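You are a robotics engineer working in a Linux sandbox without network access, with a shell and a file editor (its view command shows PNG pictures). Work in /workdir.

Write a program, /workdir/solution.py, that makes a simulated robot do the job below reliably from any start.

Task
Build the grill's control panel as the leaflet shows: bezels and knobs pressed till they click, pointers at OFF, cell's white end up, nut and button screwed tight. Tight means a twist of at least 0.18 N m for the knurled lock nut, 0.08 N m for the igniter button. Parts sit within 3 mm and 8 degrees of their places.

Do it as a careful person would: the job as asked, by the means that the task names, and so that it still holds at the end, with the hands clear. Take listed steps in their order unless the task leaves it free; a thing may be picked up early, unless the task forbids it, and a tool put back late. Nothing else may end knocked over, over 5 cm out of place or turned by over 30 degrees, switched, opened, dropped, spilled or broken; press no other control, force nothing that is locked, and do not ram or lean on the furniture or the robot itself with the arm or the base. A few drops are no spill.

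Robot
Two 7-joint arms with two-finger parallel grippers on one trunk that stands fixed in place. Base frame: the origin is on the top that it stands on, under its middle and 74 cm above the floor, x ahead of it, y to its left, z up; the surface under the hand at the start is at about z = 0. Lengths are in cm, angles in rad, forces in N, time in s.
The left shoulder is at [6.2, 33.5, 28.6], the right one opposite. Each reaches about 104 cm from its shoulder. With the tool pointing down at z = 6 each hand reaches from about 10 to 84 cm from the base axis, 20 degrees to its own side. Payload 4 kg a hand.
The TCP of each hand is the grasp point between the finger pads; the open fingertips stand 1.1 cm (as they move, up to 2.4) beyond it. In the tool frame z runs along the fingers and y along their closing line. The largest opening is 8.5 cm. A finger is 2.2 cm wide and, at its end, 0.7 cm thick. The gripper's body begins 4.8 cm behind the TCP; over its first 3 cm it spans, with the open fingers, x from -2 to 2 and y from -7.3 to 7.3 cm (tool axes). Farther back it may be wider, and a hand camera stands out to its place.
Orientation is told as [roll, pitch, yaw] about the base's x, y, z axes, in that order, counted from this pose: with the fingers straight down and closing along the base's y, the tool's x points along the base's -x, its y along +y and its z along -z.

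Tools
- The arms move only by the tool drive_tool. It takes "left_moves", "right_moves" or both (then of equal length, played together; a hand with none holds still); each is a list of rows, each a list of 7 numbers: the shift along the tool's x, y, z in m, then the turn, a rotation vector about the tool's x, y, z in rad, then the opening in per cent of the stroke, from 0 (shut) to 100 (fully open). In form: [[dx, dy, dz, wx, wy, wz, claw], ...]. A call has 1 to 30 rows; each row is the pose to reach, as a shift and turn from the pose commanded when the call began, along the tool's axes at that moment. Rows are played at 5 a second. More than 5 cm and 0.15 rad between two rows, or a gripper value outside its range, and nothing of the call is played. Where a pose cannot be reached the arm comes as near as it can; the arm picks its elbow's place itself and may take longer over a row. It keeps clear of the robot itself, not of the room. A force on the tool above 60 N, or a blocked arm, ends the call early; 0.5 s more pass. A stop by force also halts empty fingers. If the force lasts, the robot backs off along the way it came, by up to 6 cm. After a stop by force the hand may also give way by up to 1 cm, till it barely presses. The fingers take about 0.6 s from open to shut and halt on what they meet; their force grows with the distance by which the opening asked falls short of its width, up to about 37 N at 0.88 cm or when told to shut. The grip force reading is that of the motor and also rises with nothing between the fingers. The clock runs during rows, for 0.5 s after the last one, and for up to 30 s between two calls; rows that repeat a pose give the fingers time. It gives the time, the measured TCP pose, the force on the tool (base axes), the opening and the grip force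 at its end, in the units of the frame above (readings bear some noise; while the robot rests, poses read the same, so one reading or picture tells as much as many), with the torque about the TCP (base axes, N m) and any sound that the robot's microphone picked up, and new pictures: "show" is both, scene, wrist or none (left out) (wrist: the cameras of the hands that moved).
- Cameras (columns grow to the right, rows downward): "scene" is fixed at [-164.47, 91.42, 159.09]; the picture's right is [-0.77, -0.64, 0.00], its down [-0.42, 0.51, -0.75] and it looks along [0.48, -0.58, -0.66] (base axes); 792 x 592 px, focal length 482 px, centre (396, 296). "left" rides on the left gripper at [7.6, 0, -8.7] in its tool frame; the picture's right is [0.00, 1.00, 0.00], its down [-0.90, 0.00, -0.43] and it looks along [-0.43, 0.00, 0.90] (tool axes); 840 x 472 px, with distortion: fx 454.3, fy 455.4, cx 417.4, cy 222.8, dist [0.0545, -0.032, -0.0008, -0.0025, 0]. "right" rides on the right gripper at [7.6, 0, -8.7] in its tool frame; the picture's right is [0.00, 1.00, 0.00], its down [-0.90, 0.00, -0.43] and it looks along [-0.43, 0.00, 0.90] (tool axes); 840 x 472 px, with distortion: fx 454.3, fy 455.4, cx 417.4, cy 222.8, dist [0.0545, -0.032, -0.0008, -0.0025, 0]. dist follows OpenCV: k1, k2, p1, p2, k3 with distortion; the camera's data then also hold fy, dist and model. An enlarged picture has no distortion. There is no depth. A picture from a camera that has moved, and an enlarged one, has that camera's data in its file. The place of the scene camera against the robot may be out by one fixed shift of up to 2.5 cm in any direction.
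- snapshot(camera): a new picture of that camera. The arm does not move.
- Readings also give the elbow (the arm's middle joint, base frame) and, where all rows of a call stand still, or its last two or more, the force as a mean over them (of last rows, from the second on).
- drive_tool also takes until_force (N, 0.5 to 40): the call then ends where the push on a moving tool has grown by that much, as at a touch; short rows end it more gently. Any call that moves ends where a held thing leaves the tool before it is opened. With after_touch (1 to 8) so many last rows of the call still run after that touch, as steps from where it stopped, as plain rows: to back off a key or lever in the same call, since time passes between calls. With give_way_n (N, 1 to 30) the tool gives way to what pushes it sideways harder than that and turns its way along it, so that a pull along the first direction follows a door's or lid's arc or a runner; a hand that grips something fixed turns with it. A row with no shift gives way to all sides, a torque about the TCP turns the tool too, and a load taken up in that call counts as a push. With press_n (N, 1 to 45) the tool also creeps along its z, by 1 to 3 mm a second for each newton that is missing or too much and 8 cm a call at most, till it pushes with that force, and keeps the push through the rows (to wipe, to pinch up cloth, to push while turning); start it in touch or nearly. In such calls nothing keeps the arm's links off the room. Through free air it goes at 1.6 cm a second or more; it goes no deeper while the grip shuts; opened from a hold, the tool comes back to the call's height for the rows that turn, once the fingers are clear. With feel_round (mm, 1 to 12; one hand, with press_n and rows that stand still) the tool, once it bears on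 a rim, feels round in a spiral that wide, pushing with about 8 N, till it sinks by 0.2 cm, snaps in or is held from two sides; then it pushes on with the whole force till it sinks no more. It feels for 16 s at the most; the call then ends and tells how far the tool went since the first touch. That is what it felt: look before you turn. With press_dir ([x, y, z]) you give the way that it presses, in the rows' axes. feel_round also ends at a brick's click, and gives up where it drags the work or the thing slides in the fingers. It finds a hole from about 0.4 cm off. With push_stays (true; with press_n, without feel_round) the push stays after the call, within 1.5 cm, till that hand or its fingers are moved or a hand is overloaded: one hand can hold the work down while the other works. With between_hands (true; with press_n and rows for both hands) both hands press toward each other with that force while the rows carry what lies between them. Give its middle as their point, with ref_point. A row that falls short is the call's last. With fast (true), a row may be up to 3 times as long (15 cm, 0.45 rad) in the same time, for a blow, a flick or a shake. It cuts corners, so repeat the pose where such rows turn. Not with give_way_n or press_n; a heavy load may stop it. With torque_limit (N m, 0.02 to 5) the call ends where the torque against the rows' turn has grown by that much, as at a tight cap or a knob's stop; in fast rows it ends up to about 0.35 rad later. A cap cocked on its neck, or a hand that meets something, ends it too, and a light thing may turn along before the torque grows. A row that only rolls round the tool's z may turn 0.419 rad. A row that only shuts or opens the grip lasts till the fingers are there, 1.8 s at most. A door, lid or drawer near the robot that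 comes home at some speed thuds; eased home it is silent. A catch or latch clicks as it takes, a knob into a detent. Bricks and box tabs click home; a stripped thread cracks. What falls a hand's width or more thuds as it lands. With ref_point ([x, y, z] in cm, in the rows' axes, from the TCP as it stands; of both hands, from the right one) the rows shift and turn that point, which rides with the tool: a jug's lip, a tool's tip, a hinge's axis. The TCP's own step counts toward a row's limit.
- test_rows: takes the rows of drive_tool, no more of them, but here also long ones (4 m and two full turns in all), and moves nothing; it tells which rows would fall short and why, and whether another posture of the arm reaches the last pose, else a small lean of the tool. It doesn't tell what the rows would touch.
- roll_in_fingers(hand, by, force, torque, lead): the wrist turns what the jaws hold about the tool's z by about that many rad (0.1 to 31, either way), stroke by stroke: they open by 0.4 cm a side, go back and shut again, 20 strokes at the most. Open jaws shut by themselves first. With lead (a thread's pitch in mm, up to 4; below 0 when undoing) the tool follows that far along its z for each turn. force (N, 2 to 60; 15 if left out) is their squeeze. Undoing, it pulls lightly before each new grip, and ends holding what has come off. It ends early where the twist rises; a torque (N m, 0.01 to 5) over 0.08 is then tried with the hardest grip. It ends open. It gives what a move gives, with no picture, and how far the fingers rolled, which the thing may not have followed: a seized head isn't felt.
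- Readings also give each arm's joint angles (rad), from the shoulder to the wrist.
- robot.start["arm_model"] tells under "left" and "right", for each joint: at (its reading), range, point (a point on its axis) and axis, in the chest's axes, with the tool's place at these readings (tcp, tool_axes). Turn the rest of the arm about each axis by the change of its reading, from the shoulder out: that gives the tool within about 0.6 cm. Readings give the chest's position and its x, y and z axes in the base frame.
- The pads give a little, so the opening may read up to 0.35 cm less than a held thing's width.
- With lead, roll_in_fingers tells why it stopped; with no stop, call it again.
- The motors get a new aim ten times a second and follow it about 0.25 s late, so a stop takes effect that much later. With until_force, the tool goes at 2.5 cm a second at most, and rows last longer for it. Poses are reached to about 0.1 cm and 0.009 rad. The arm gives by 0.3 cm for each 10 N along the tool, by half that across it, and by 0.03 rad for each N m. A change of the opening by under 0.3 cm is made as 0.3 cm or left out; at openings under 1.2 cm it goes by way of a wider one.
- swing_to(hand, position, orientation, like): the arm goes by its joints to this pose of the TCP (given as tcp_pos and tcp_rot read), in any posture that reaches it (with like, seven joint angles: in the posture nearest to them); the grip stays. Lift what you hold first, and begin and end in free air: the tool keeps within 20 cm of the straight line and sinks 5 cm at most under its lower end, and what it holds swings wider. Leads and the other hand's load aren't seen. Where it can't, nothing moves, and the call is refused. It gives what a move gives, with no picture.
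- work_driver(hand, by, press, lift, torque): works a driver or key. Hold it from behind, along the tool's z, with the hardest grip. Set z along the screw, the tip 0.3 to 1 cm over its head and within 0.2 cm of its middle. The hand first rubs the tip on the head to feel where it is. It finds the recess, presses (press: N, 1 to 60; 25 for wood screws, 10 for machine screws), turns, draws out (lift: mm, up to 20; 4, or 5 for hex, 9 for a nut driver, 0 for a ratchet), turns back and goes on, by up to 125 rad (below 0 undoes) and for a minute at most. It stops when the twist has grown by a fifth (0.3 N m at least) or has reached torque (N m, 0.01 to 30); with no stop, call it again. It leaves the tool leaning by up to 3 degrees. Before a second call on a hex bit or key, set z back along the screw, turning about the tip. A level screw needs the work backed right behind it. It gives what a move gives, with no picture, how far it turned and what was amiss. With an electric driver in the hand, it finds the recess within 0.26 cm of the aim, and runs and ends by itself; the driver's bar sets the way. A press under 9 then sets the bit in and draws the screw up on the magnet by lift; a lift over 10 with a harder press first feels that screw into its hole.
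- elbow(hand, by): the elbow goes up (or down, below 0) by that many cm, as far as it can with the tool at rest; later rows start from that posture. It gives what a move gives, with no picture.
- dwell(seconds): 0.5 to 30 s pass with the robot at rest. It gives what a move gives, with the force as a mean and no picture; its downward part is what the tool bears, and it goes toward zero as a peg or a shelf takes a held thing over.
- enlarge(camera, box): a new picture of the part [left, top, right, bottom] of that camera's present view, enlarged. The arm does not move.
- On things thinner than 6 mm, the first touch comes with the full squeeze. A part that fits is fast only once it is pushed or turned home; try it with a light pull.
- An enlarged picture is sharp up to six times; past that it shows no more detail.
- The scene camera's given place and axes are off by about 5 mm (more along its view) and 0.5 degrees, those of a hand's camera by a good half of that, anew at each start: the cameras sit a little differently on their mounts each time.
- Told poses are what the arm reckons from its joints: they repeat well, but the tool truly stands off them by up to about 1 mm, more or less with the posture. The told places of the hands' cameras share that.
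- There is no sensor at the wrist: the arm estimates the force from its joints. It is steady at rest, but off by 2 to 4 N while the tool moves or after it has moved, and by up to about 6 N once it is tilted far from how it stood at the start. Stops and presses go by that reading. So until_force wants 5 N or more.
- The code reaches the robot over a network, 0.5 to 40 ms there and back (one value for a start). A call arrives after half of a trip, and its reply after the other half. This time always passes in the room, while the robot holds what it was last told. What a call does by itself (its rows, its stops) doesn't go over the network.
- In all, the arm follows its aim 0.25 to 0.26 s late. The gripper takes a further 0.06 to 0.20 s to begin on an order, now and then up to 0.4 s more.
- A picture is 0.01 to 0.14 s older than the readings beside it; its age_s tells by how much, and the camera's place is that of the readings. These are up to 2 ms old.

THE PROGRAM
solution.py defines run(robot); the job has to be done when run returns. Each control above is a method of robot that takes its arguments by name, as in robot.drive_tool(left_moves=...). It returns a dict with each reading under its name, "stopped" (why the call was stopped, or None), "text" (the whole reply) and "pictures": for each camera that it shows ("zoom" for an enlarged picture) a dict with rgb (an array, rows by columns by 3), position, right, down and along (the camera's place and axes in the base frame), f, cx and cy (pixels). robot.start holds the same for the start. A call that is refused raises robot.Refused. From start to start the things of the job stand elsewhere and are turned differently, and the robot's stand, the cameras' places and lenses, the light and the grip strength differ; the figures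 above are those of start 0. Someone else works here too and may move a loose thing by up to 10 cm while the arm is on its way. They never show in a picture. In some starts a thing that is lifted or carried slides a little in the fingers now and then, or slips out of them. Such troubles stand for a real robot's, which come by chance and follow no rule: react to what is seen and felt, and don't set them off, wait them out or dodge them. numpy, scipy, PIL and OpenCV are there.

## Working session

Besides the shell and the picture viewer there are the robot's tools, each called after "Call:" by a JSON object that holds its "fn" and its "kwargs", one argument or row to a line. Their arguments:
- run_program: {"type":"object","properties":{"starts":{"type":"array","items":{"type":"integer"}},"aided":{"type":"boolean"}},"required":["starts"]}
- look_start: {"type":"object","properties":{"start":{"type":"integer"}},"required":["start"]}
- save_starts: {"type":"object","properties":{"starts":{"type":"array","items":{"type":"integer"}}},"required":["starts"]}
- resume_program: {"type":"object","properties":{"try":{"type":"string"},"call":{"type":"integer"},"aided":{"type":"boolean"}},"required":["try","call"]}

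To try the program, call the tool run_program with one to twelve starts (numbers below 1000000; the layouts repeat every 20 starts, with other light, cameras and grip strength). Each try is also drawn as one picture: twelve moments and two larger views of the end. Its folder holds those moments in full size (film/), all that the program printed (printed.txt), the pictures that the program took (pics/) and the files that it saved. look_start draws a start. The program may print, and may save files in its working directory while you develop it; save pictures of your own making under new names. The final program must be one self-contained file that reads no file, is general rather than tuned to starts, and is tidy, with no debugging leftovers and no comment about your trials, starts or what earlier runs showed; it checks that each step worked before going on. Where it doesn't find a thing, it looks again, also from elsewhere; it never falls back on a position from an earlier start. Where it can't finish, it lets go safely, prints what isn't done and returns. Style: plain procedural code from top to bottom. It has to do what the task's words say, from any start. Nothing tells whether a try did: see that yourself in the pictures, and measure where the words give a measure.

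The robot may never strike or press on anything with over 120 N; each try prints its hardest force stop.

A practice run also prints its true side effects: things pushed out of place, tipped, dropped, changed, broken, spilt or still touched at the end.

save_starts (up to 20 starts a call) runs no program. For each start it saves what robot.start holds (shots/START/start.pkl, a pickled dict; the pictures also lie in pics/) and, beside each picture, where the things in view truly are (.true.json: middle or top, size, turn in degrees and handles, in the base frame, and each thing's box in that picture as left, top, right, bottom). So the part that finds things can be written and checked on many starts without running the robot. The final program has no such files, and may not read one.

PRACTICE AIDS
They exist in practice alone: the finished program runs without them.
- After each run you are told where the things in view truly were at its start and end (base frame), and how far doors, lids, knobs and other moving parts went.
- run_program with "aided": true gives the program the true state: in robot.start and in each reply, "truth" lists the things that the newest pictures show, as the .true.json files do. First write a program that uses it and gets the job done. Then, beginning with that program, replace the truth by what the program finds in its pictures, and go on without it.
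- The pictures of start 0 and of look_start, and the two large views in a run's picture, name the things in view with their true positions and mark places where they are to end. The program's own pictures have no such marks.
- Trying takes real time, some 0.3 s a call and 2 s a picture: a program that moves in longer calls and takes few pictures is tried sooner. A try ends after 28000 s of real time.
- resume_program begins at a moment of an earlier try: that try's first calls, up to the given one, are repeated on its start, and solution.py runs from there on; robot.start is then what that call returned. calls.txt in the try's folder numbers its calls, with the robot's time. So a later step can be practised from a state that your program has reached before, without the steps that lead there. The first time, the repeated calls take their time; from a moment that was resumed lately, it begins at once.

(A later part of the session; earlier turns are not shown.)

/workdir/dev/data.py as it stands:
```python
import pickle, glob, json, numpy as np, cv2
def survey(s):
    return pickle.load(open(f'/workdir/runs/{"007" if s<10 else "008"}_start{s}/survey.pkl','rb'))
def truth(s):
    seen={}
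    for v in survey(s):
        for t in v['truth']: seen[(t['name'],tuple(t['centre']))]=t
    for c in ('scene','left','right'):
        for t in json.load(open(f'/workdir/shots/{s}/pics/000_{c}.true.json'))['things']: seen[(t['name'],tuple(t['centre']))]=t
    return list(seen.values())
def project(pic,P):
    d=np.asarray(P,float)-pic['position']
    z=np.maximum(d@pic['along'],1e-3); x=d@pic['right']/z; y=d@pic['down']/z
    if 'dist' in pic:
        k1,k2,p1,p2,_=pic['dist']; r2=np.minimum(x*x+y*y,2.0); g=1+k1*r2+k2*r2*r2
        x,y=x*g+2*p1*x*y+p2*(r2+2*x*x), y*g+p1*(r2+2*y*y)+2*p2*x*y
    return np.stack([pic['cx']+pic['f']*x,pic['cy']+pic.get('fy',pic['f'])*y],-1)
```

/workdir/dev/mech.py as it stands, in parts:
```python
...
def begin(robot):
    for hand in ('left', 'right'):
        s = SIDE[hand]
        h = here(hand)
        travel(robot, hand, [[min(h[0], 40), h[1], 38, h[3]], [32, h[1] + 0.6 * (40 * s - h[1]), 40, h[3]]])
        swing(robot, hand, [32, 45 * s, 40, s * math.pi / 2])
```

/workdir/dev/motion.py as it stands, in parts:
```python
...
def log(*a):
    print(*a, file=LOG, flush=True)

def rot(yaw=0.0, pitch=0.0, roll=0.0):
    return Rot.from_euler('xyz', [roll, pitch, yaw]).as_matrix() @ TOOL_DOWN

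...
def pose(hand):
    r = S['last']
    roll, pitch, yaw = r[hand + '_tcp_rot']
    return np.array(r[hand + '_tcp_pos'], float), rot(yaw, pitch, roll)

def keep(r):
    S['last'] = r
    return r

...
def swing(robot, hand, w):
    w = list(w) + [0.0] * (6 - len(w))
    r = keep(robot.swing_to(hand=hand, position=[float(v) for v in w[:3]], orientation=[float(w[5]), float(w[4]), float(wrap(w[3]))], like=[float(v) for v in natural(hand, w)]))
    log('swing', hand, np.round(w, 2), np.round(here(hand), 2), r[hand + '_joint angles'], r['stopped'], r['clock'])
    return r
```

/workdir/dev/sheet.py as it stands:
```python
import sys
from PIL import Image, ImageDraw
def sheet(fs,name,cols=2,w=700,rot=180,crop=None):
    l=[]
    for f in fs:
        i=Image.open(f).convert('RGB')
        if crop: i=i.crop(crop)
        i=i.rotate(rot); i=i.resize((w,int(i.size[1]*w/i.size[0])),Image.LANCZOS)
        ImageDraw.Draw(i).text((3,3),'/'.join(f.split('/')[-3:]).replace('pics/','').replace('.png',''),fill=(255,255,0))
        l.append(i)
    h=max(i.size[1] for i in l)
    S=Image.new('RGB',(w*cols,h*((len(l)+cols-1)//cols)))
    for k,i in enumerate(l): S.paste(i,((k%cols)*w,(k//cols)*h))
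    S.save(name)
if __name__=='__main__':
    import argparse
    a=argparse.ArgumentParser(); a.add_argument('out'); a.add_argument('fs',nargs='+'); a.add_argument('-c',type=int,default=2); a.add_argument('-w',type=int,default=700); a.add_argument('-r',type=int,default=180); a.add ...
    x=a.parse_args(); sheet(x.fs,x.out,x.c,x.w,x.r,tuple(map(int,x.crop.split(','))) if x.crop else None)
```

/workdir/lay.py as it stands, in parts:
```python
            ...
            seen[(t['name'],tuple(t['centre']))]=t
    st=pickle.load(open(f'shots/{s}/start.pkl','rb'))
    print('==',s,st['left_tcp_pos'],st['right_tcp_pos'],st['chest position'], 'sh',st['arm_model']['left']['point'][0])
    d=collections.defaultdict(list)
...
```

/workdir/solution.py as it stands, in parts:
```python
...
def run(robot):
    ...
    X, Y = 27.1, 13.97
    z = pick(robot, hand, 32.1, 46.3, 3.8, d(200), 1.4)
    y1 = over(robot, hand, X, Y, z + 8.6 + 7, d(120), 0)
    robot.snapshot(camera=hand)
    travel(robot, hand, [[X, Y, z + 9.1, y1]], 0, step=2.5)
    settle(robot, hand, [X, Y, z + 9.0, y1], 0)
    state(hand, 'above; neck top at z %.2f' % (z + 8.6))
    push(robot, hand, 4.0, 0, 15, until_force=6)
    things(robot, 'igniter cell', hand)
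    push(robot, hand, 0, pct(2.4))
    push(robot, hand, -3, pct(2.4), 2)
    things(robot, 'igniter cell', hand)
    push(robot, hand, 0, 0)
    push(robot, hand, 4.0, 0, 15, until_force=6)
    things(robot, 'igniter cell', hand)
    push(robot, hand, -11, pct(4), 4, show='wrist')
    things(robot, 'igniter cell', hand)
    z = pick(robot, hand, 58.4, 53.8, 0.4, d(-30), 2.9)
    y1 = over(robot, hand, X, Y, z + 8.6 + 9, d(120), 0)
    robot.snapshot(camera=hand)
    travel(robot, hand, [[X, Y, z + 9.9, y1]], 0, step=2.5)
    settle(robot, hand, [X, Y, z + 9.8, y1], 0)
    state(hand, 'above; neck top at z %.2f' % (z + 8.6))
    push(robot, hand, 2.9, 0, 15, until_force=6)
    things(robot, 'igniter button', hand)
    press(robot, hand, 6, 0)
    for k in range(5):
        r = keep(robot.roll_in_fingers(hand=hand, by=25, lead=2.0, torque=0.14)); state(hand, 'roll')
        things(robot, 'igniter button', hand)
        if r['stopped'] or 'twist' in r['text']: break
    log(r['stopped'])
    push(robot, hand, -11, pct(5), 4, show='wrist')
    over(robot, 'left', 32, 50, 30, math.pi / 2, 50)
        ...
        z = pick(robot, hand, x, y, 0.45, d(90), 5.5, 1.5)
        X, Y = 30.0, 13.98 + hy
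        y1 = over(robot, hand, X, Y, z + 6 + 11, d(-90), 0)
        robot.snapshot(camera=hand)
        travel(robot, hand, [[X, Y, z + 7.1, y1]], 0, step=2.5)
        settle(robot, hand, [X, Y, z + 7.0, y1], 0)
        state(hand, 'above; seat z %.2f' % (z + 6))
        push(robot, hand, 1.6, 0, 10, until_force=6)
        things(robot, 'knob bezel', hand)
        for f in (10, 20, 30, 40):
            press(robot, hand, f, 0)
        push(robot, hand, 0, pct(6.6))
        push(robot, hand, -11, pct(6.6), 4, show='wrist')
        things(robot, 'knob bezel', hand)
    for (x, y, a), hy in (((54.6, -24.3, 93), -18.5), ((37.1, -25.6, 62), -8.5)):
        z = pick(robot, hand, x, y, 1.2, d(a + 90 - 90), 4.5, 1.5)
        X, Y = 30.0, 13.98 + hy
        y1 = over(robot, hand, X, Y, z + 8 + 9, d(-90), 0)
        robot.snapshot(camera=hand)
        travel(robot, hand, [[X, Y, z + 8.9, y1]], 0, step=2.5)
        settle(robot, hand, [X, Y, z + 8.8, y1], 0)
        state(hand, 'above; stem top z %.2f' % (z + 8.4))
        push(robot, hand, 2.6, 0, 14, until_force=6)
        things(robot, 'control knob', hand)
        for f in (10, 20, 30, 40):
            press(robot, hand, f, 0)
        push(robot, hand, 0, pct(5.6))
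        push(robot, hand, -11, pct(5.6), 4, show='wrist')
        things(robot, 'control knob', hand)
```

```bash
cd /workdir; python3 dev/sheet.py /tmp/a.png runs/007_start0/pics/0{07,08,09,11,12}_left.png runs/007_start0/pics/0{15,16,17,19,20}_right.png -w 640 -r 0 -c 3; cat runs/007_start0/solution.py | tail -40
```

```text
    a, pts = here(hand), []
    for w in ways:
        w = np.array(list(w) + [0.0] * (6 - len(w)))
        pts += line(a, w, step)
        a = w
    r = play(robot, hand, [(q[:3], rot(*q[3:])) for q in pts], claw, **kw)
    e = here(hand) - a
    log(hand, np.round(a, 2), 'err', np.round(e, 2), r[hand + '_joint angles'], 't', r['clock'])
    return r

def natural(hand, w):
    p, R = np.array(w[:3], float), rot(*w[3:])
    d = p - 31.0 * R[:, 2] - shoulder(hand)
    az, far = azimuth(hand, p, R), np.linalg.norm(d)
    bend = math.acos(np.clip((far ** 2 - 42.1 ** 2 - 31.4 ** 2) / (2 * 42.1 * 31.4), -1, 1))
    lean = math.acos(d[2] / far) - math.atan2(31.4 * math.sin(bend), 42.1 + 31.4 * math.cos(bend))
    return [-SIDE[hand] * az, lean, 0.0, bend, 0.0, math.pi - lean - bend, SIDE[hand] * (math.pi - (w[3] - az) % TAU)]

def swing(robot, hand, w):
    w = list(w) + [0.0] * (6 - len(w))
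    r = keep(robot.swing_to(hand=hand, position=[float(v) for v in w[:3]], orientation=[float(w[5]), float(w[4]), float(wrap(w[3]))], like=[float(v) for v in natural(hand, w)]))
    log('swing', hand, np.round(w, 2), np.round(here(hand), 2), r[hand + '_joint angles'], r['stopped'], r['clock'])
    return r

def run(robot):
    keep(robot.start)
    out = []
    for hand in ('left', 'right'):
        s = SIDE[hand]
        h = here(hand)
        travel(robot, hand, [[min(h[0], 40), h[1], 38, h[3]], [32, h[1] + 0.6 * (40 * s - h[1]), 40, h[3]]])
        swing(robot, hand, [32, 45 * s, 40, s * math.pi / 2])
    for hand in ('left', 'right'):
        s = SIDE[hand]
        y1 = wind(hand, [36, 50 * s, 40], s * math.pi / 2)
        for x, y, pitch in ((26, 60, 0.2), (46, 48, 0.25), (24, 36, 0.445), (46, 20, 0.445), (26, 4, 0.445)):
            r = travel(robot, hand, [[x, y * s, 40, y1, pitch]], show='wrist')
            out.append(dict(hand=hand, pic={k: v for k, v in r['pictures'][hand].items()}, pos=r[hand + '_tcp_pos'], rot=r[hand + '_tcp_rot'], truth=r['truth']))
        travel(robot, hand, [[30, 52 * s, 40, y1]])
    pickle.dump(out, open('survey.pkl', 'wb'))
```

View /tmp/a.png

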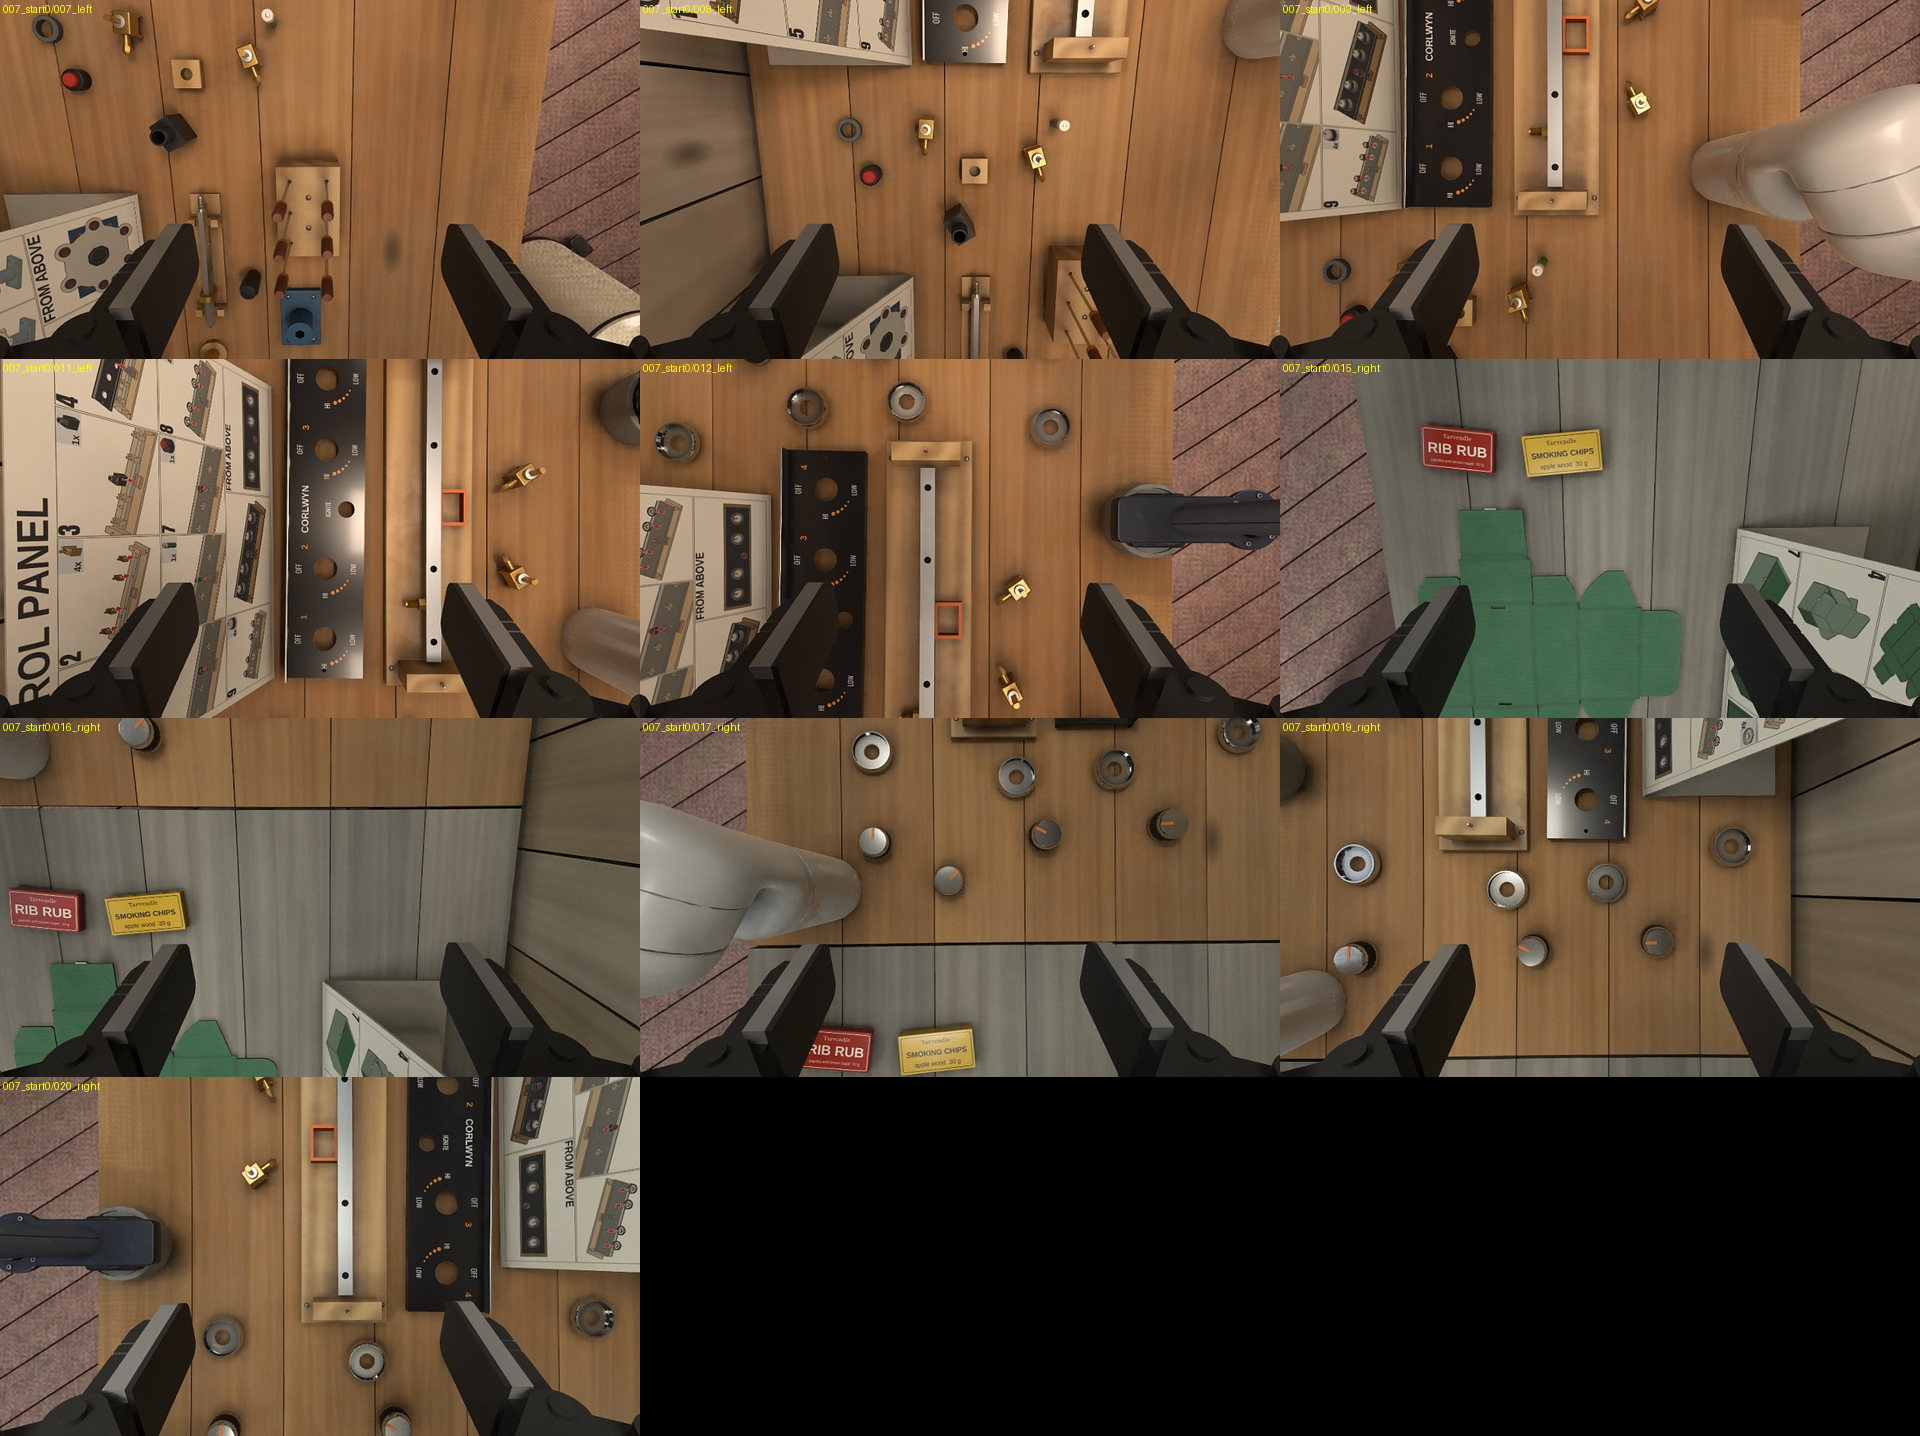

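```bash
cd /workdir; ls runs/010_start0/pics runs/011_start0/pics runs/012_start0/pics| grep png | tr '\n' ' '; python3 dev/sheet.py /tmp/a.png runs/013_start0/pics/{215_zoom,221_left,224_left,240_left,245_zoom,255_left,272_left,277_zoom,285_right,298_right,330_zoom,339_right}.png -w 640 -r 0 -c 3
```

```text
000_left.png 000_right.png 000_scene.png 010_zoom.png 017_left.png 020_left.png 032_left.png 033_scene.png 034_left.png 036_zoom.png 043_left.png 046_left.png 059_left.png 060_scene.png 061_left.png 065_zoom.png 072_right.png 074_right.png 087_right.png 088_scene.png 089_right.png 092_zoom.png 099_right.png 102_right.png 113_right.png 114_scene.png 115_right.png 118_zoom.png 125_left.png 134_left.png 135_scene.png 136_left.png 140_left.png 142_zoom.png 148_left.png 150_scene.png 151_left.png 152_right.png 153_right.png 154_left.png 155_right.png 161_scene.png 162_left.png 163_right.png 165_scene.png 166_left.png 167_right.png 169_scene.png 170_left.png 172_left.png 173_scene.png 174_left.png 175_right.png 178_right.png 184_zoom.png 190_left.png 194_left.png 200_scene.png 201_left.png 205_scene.png 206_left.png 209_scene.png 210_left.png 
```

View /tmp/a.png

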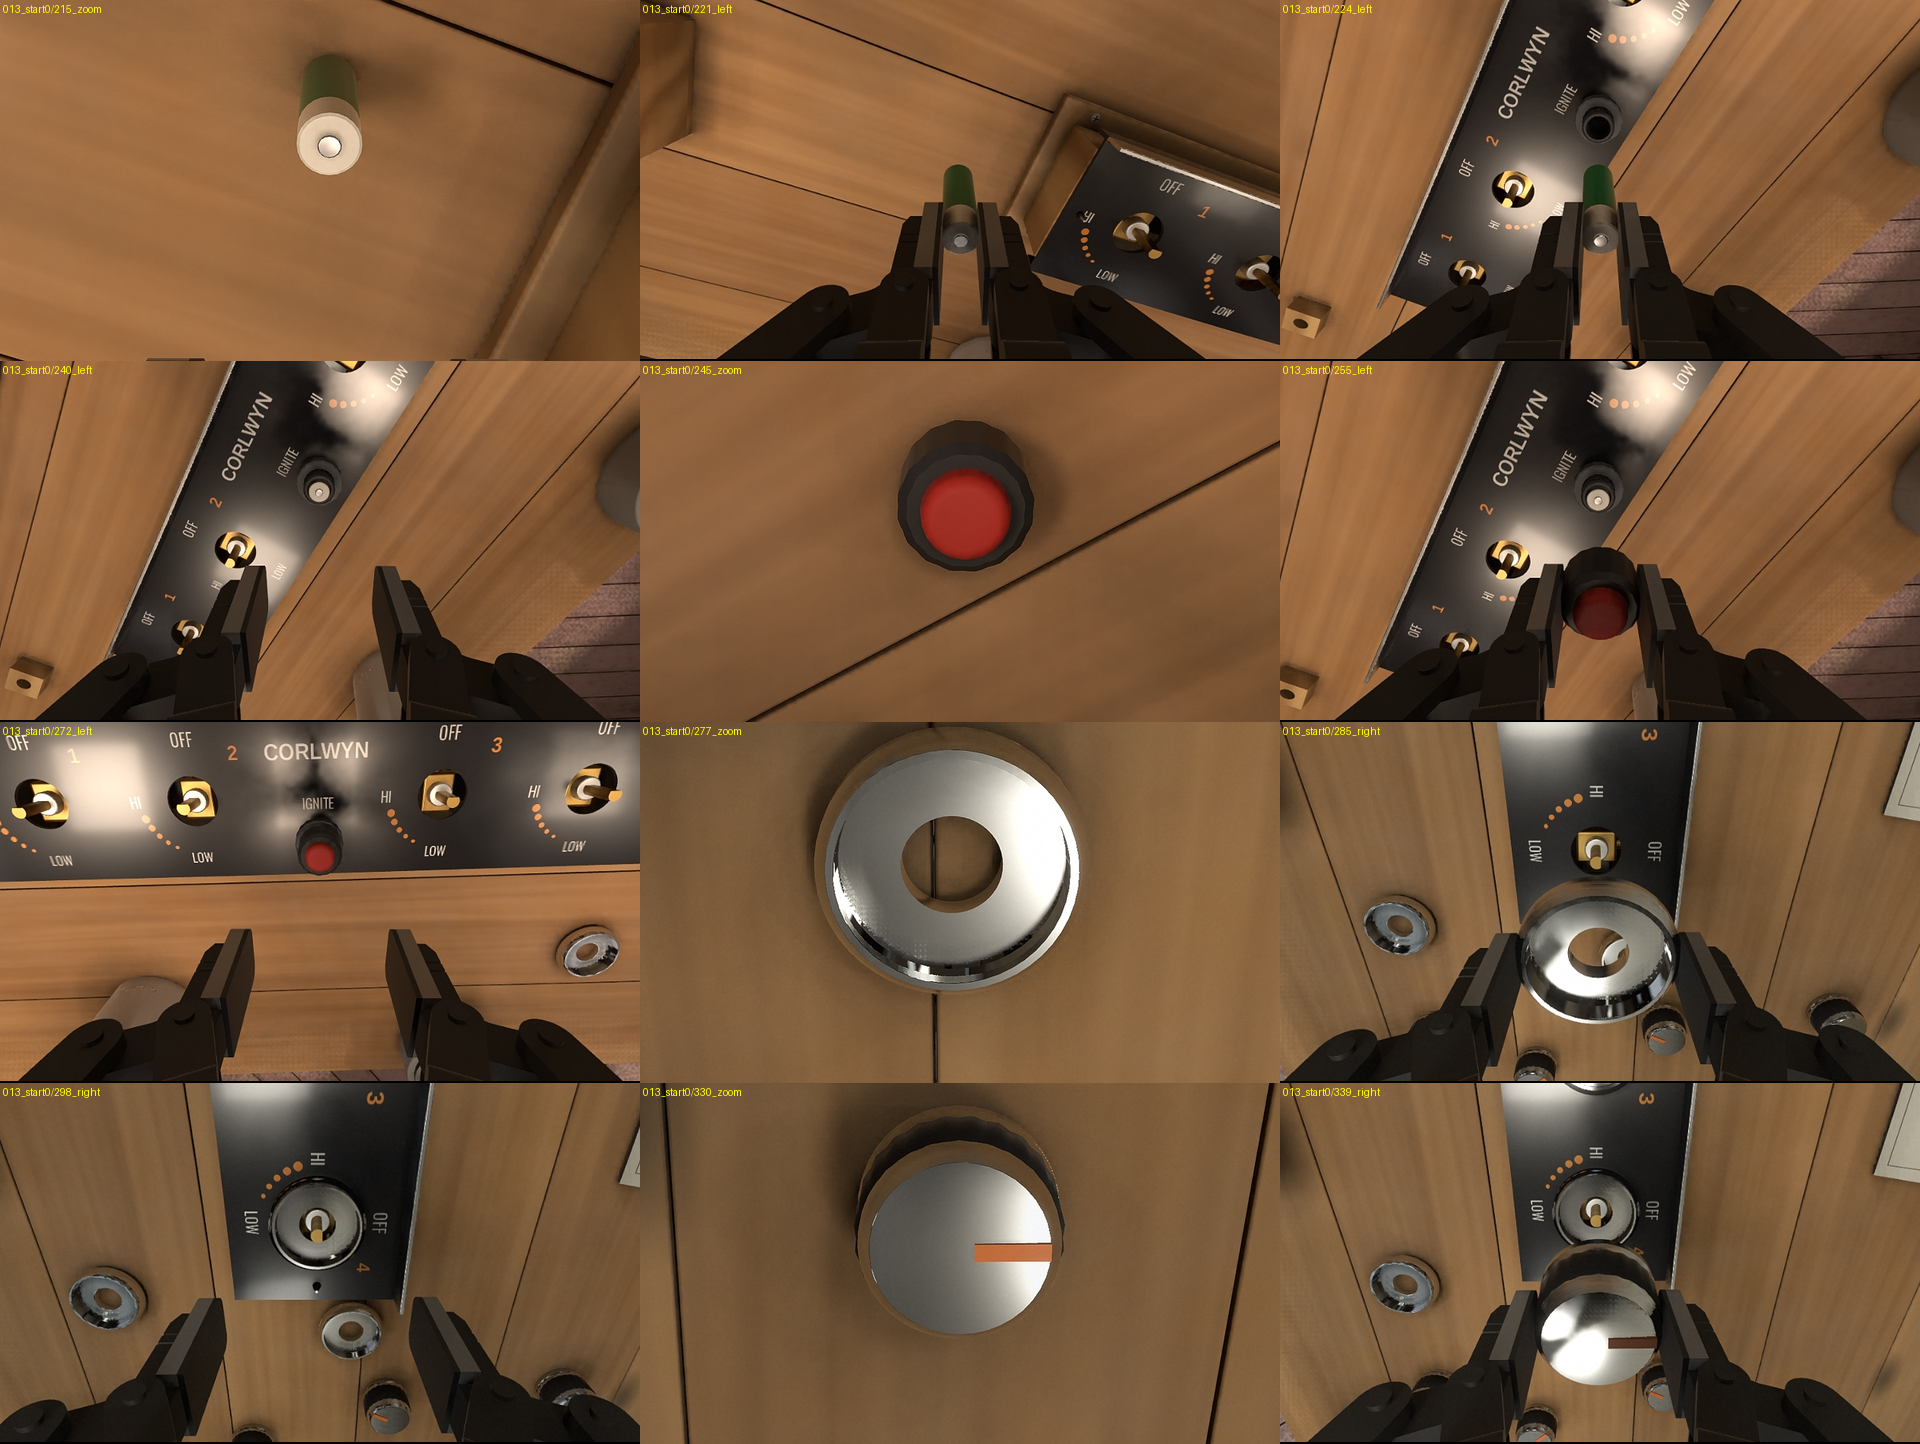

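```bash
cd /workdir; python3 dev/sheet.py /tmp/a.png runs/010_start0/pics/{010_zoom,020_left,034_left,118_zoom,134_left,140_left}.png runs/011_start0/pics/{142_zoom,154_left,174_left}.png runs/012_start0/pics/{184_zoom,194_left,210_left}.png -w 640 -r 0 -c 3
```

```text
Traceback (most recent call last):
  File "/workdir/dev/sheet.py", line 18, in <module>
    x=a.parse_args(); sheet(x.fs,x.out,x.c,x.w,x.r,tuple(map(int,x.crop.split(','))) if x.crop else None)
                      ~~~~~^^^^^^^^^^^^^^^^^^^^^^^^^^^^^^^^^^^^^^^^^^^^^^^^^^^^^^^^^^^^^^^^^^^^^^^^^^^^^^
  File "/workdir/dev/sheet.py", line 6, in sheet
    i=Image.open(f).convert('RGB')
      ~~~~~~~~~~^^^
FileNotFoundError: [Errno 2] No such file or directory: 'runs/010_start0/pics/140_left.png'
```

View /tmp/a.png

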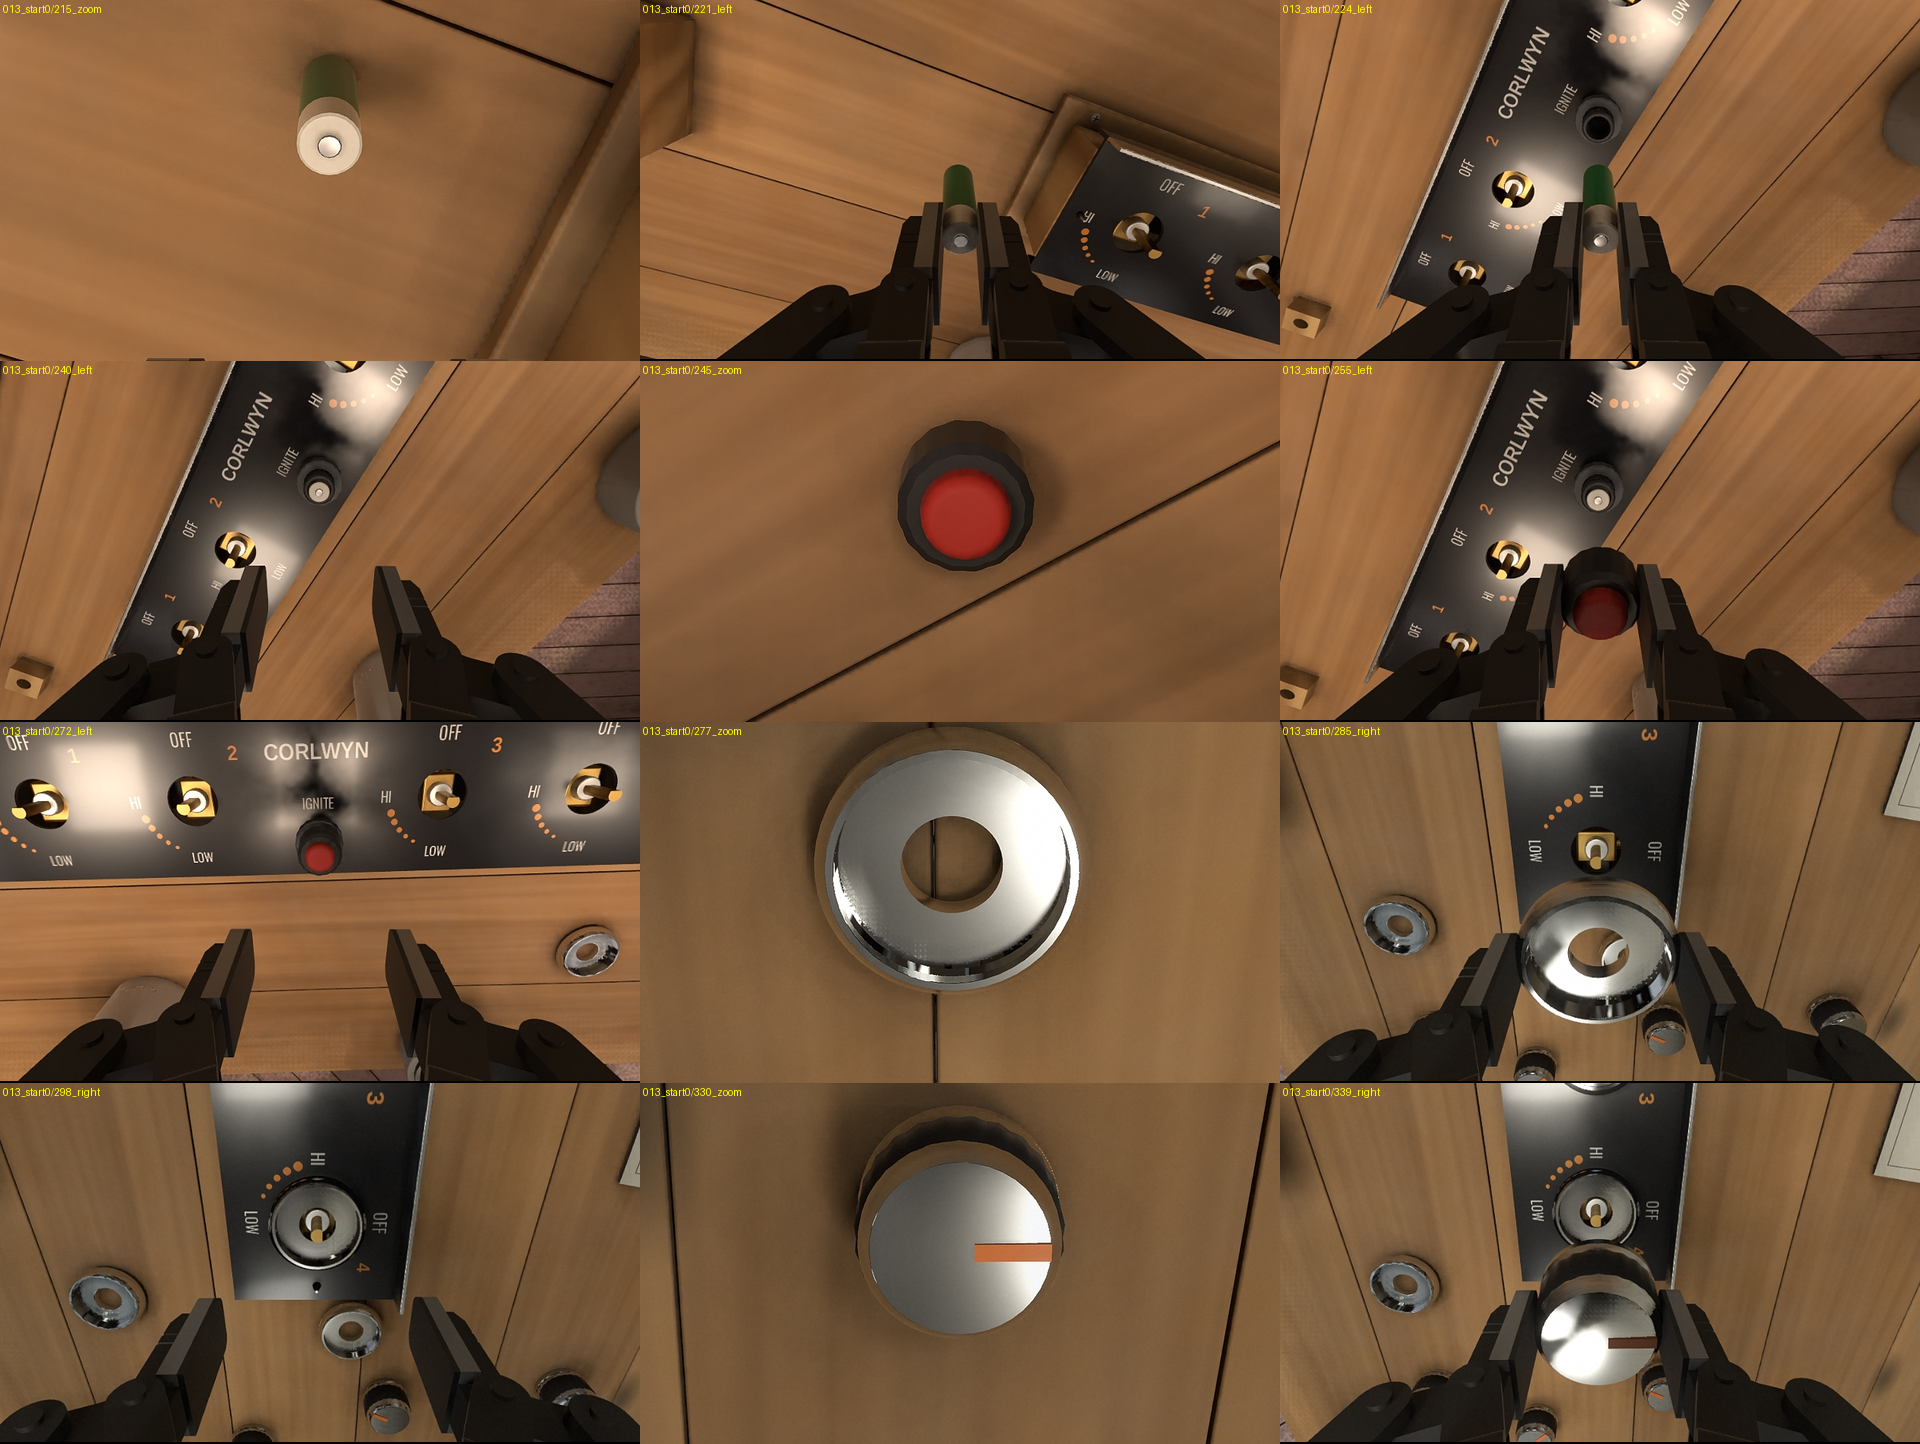

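```bash
cd /workdir; f(){ ls runs/01[012]_start0/pics/$1.png | head -1; }; python3 dev/sheet.py /tmp/b.png $(for n in 010_zoom 020_left 034_left 118_zoom 134_left 140_left 142_zoom 154_left 174_left 184_zoom 194_left 210_left; do f $n; done) -w 520 -r 0 -c 3 && echo ok
```

```text
ok
```

View /tmp/b.png

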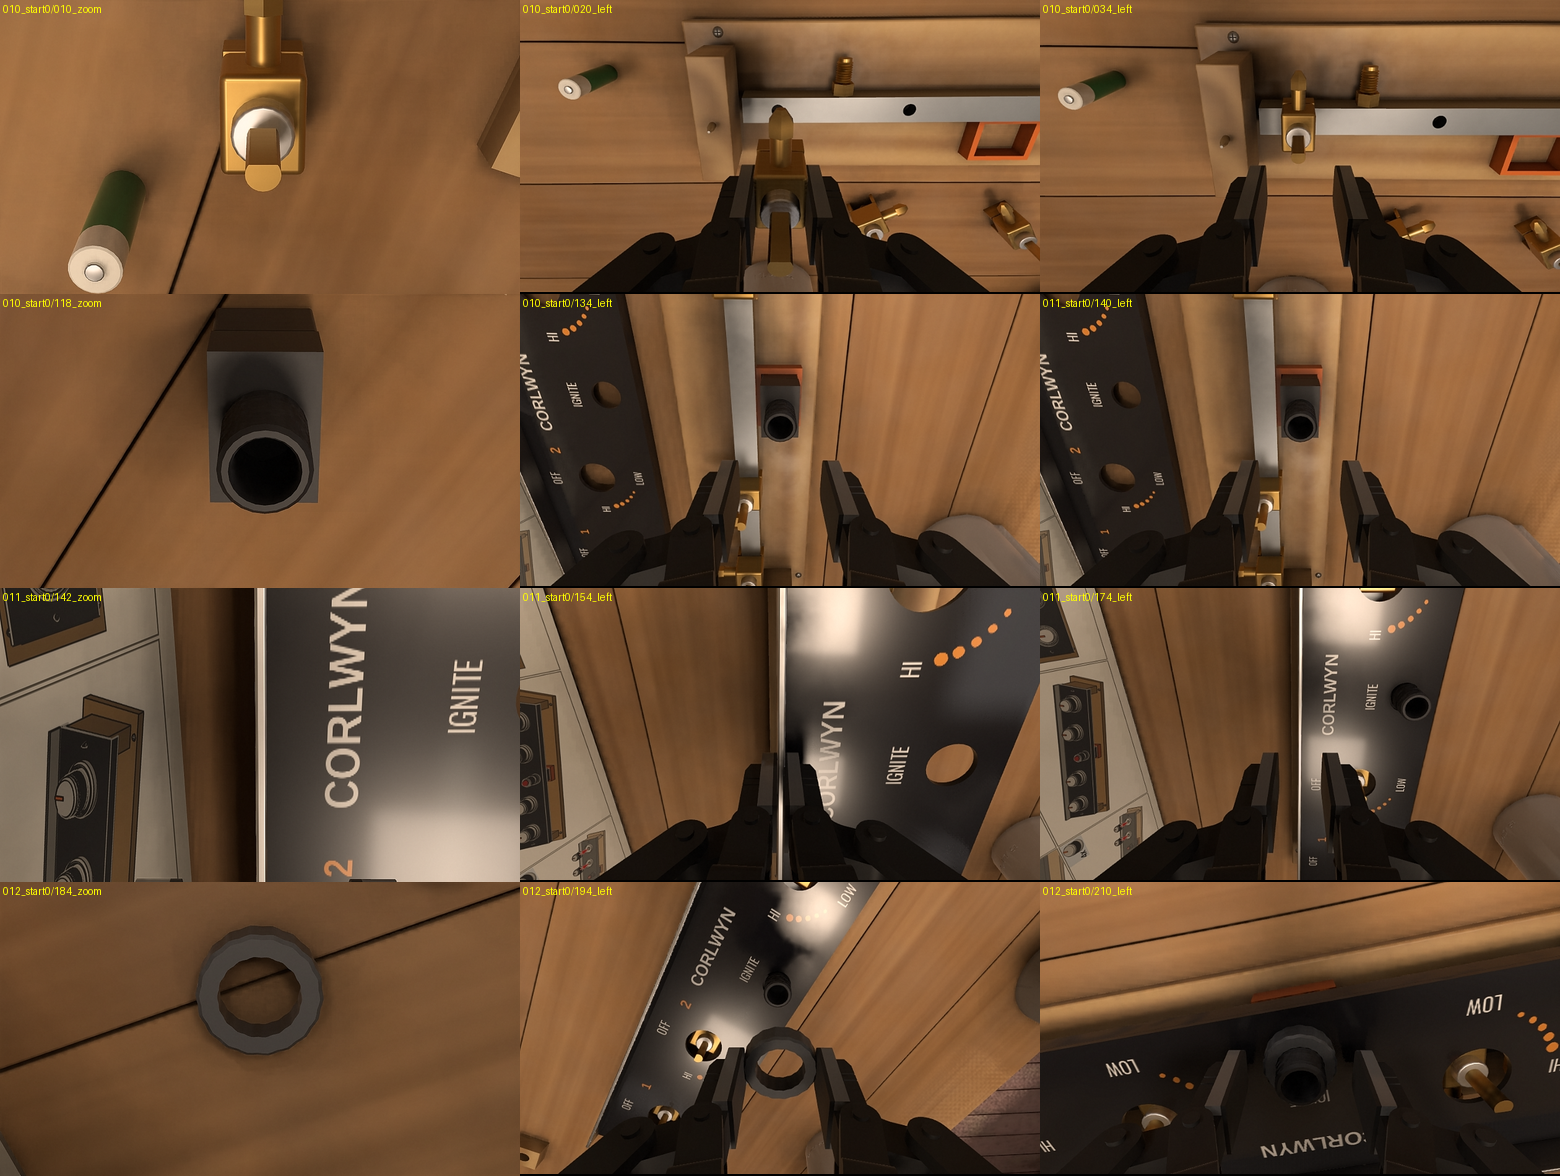

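```bash
cd /workdir; python3 - <<'E'
import sys; sys.path.insert(0,'dev')
from data import *
import pickle
sh={'gas valve':'V','igniter module':'M','igniter cell':'C','knurled lock nut':'N','igniter button':'U','knob bezel':'B','control knob':'K','control panel':'P'}
for s in range(20):
    T=truth(s); st=pickle.load(open(f'shots/{s}/start.pkl','rb'))
    seen=[]
    for t in T:
        if not any(t['name']==u['name'] and np.hypot(*(np.array(t['centre'])-u['centre'])[:2])<1 for u in seen): seen.append(t)
    seen.sort(key=lambda t:'PVMCNUBK'.index(sh.get(t['name'],'K')))
    out=[]
    for t in seen:
        x,y,_=t['centre']; d=min(np.hypot(x-6,y-33),np.hypot(x-6,y+33))
        out.append(f"{sh.get(t['name'],t['name'])}{x:.0f},{y:.0f}"+('*' if d<24.5 else ''))
    print(s,' '.join(out))
am=st['arm_model']['left']
for k,v in am.items(): print(k,np.round(v,3).tolist())
print(st.keys())
E
grep -rh "test_rows" runs/*/calls.txt | head -3; grep -rl "test_rows" runs/*/solution.py
```

```text
0 P45,14 V35,52 V50,48 V18,10 V19,23* M46,61 C32,46 N61,47 U58,54 B12,-14* B33,-17 B47,-16 B66,-11 K13,-26* K23,-32* K37,-26 K55,-24
1 P45,5 V51,46 V31,44 V14,13* V7,24* M30,35* C40,55 N46,34 U52,52 B37,-29 B46,-26 B63,-25 B14,-22* K18,-44* K26,-36* K41,-38 K59,-45 kebab skewer25,57 leaflet64,4 kebab skewer30,62 smoking chips carton22,-66 rub tin8,-66
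2 P45,-26 V10,7 V22,5 V58,16 V8,-12* M48,6 C36,16 N59,8 B8,-46* B28,-61 B38,-60 B48,-55 K12,-72 K22,-72 K36,-67 K58,-65 kebab skewer25,36* spacer sleeve44,58 kebab skewer30,36* kebab skewer30,32*
3 P45,-6 V18,-16* V14,13* V42,25 V15,5 M51,26 C55,39 N58,27 U38,41 B32,-41 B44,-37 B65,-37 B17,-25* K42,-52 K51,-47 kebab skewer25,56 kebab skewer30,56 kebab skewer30,47 kebab skewer30,52 kebab skewer25,47* K15,-45* K29,-52 leaflet64,-6
4 P44,-2 V34,46 V42,31 V15,28* V12,17* M63,45 C35,53 N53,31 U45,48 B41,-31 B54,-32 B18,-31* B29,-34* K32,-43 K42,-40 K54,-48 kebab skewer25,61 kebab skewer25,56 kebab skewer30,61 kebab skewer30,52 kebab skewer30,57 kebab skewer25,52 leaflet63,1 K18,-42* spit handle36,69 spit rod43,65
5 P45,5 V11,46* V30,36* V18,39* V8,19* M15,15* C27,42* N59,33 U57,52 B6,-17* B43,-26 B60,-27 B23,-27* K22,-38* K35,-36 K37,-44 K55,-45
6 P46,-6 V44,22 V24,34* V67,28 V26,25* M59,25 C40,36 N52,23 U49,31 B19,-37* B30,-37* B39,-38 B60,-36 K18,-55 K26,-49 K40,-48 K50,-46 kebab skewer25,56 kebab skewer30,56 kebab skewer30,52 leaflet64,-3
7 P45,-6 V43,28 V69,27 V18,41* V20,30* M63,19 C38,29 N47,40 U63,32 B22,-43* B34,-37 B43,-36 B60,-35 K35,-47 K43,-44 K59,-43 K24,-53 kebab skewer30,52 kebab skewer30,56
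8 P46,-1 V18,-0 V33,38 V22,34* V11,12* M39,31 C55,36 N64,25 U46,28 B16,-35* B28,-34* B43,-31 B57,-34 K26,-43* K36,-48 K48,-40 K56,-43 kebab skewer25,61 kebab skewer25,56 kebab skewer30,61 kebab skewer30,57 kebab skewer30,52 smoking chips carton22,-71 spit rod43,65 leaflet64,-1
9 P46,-18 V21,-9 V43,27 V4,8 V32,26 M9,-0 C51,23 N58,12 B22,-48* B32,-47 B41,-50 B50,-50 K6,-45* K22,-56 K33,-60 K42,-60
10 P45,12 V36,57 V18,44* V24,53 V7,23* M43,62 C55,52 N45,42 U60,54 B13,-5 B34,-19 B43,-20 B60,-17 K11,-18* K22,-30* K35,-34 K52,-34
11 P45,9 V44,39 V36,41 V58,40 V28,46 M19,20* C36,63 N55,33 B18,-16* B24,-24* B42,-26 B52,-24 K18,-37* K32,-36 K44,-35 K64,-21
12 P40,2 V11,4 V16,42* V12,24* V23,43* M11,14* C31,43 N56,36 U57,44 B5,-18* B26,-30* B37,-29 B57,-28 K33,-41 K42,-44 kebab skewer25,62 kebab skewer25,57 leaflet59,1 K22,-45* K16,-38*
13 P44,4 V52,39 V17,46* V25,40* V44,53 M11,2 C41,30 N58,34 U59,43 B18,-27* B34,-32 B45,-37 B56,-23 K23,-45* K23,-37* K37,-44 K54,-40 kebab skewer30,57 smoking chips carton22,-66 rub tin8,-66 spit rod43,70
14 P36,-14 V49,9 V14,27* V21,14* V5,8 M46,16 C18,31* N33,33 U25,23* B-3,-52* B23,-47* B32,-44 B42,-51 K5,-64 K14,-48* K29,-56 K51,-54 kebab skewer20,46* kebab skewer15,46* spacer sleeve34,68 kebab skewer15,37* spit handle26,54 leaflet52,61 leaflet55,-20
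15 P46,-9 V26,28* V37,34 V15,22* V45,22 M18,4 C50,24 N57,27 U49,29 B21,-43* B33,-42 B41,-44 B56,-39 K11,-50* K16,-57 K35,-53 K55,-50 kebab skewer25,51 kebab skewer30,51 kebab skewer25,46* kebab skewer30,47
16 P46,-6 V50,23 V20,31* V28,38* V11,18* M20,25* C41,22 N59,16 U67,23 B19,-25* B30,-38* B42,-36 B55,-42 K16,-39* K23,-52 K39,-46 K53,-52 kebab skewer25,56 kebab skewer30,56 kebab skewer25,51 kebab skewer30,52 kebab skewer30,47 leaflet64,-9
17 P39,3 V44,53 V24,45* V31,36 V14,24* M59,33 C35,47 N51,35 U41,33 B4,-13* B20,-27* B37,-29 B53,-24 K2,-23* K15,-35* K32,-39 K46,-30 kebab skewer25,62 leaflet58,4 kebab skewer20,66 smoking chips carton16,-66 spit rod38,70
18 P44,-28 V16,-5 V16,4 V68,10 V46,1 M27,7 C21,17* N38,5 U45,22 B13,-55* B23,-57 B34,-58 B63,-54 K22,-68 K32,-72 K46,-70 K59,-72 spacer sleeve44,58 kebab skewer25,27* spit handle36,44 kebab skewer30,36* kebab skewer30,32* leaflet62,-23
19 P45,0 V49,30 V38,45 V11,-0 V24,32* M24,39* C41,33 N49,40 U50,46 B11,-23* B29,-32* B48,-31 B57,-33 K28,-49 K39,-41 K55,-46 kebab skewer25,61 leaflet64,-4 K18,-44* kebab skewer25,52 kebab skewer30,57 kebab skewer25,56
at [-0.56, 0.469, -1.152, 1.396, 0.426, 1.543, 2.582]
range [[-3.054, 3.054], [-2.199, 2.199], [-3.054, 3.054], [0.035, 2.531], [-3.054, 3.054], [-2.042, 2.042], [-3.054, 3.054]]
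point [[6.0, 33.0, -12.83], [5.71, 33.46, 0.0], [13.43, 39.05, 18.77], [21.18, 43.61, 37.8], [38.54, 32.05, 37.53], [47.5, 26.42, 37.27], [47.53, 26.38, 20.52]]
axis [[0.0, 0.0, -1.0], [-0.532, 0.847, 0.0], [0.383, 0.24, 0.892], [0.474, 0.777, -0.413], [0.847, -0.531, -0.025], [0.531, 0.848, -0.0], [0.002, -0.001, -1.0]]Traceback (most recent call last):
  File "<stdin>", line 17, in <module>
    return _wrapfunc(a, 'round', decimals=decimals, out=out)
    return _wrapit(obj, method, *args, **kwds)
    result = getattr(arr, method)(*args, **kwds)
numpy._core._exceptions._UFuncOutputCastingError: Cannot cast ufunc 'multiply' output from dtype('float64') to dtype('bool') with casting rule 'same_kind'
```

```bash
cd /workdir; cat > /tmp/t.py <<'E'

import time
def test(robot, hand, ways, claw=60):
    p0, R0 = pose(hand)
    rows = []
    for p, R in ways:
        rows.append([float(v) for v in list(R0.T @ (np.array(p) - p0) / 100) + list(Rot.from_matrix(R0.T @ R).as_rotvec()) + [claw]])
    t = time.time()
    r = robot.test_rows(**{hand + '_moves': rows})
    return r, time.time() - t

def run(robot):
    keep(robot.start)
    log({k: v for k, v in robot.start['arm_model'].items() if k not in ('left', 'right')}, {k: v for k, v in robot.start['arm_model']['left'].items() if k not in ('at', 'range', 'point', 'axis')})
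    begin(robot)
    swing(robot, 'left', [14, 62, 40, math.pi + 1.3])
    swing(robot, 'right', [30, 0, 30, math.pi + 1.0])
    first = True
    for x, y in ((30, 10), (14, 0), (11, 0), (9, 0), (12, 8), (8, 8), (4, 8), (7, 15), (7, 20), (7, 24), (14, 27), (18, 33), (15, 40)):
        for yaw in (math.pi, math.pi + 1.0, math.pi * 1.5):
            r, t = test(robot, 'right', [((max(x, 22), y, 24), rot(yaw)), ((x, y, 16), rot(yaw)), ((x, y, 4), rot(yaw))])
            if first:
                log(r); first = False
            log(x, y, round(yaw, 2), round(t, 2), r['text'][:330])
E
cat dev/motion.py dev/mech.py /tmp/t.py > solution.py
```

```text
(no output)
```

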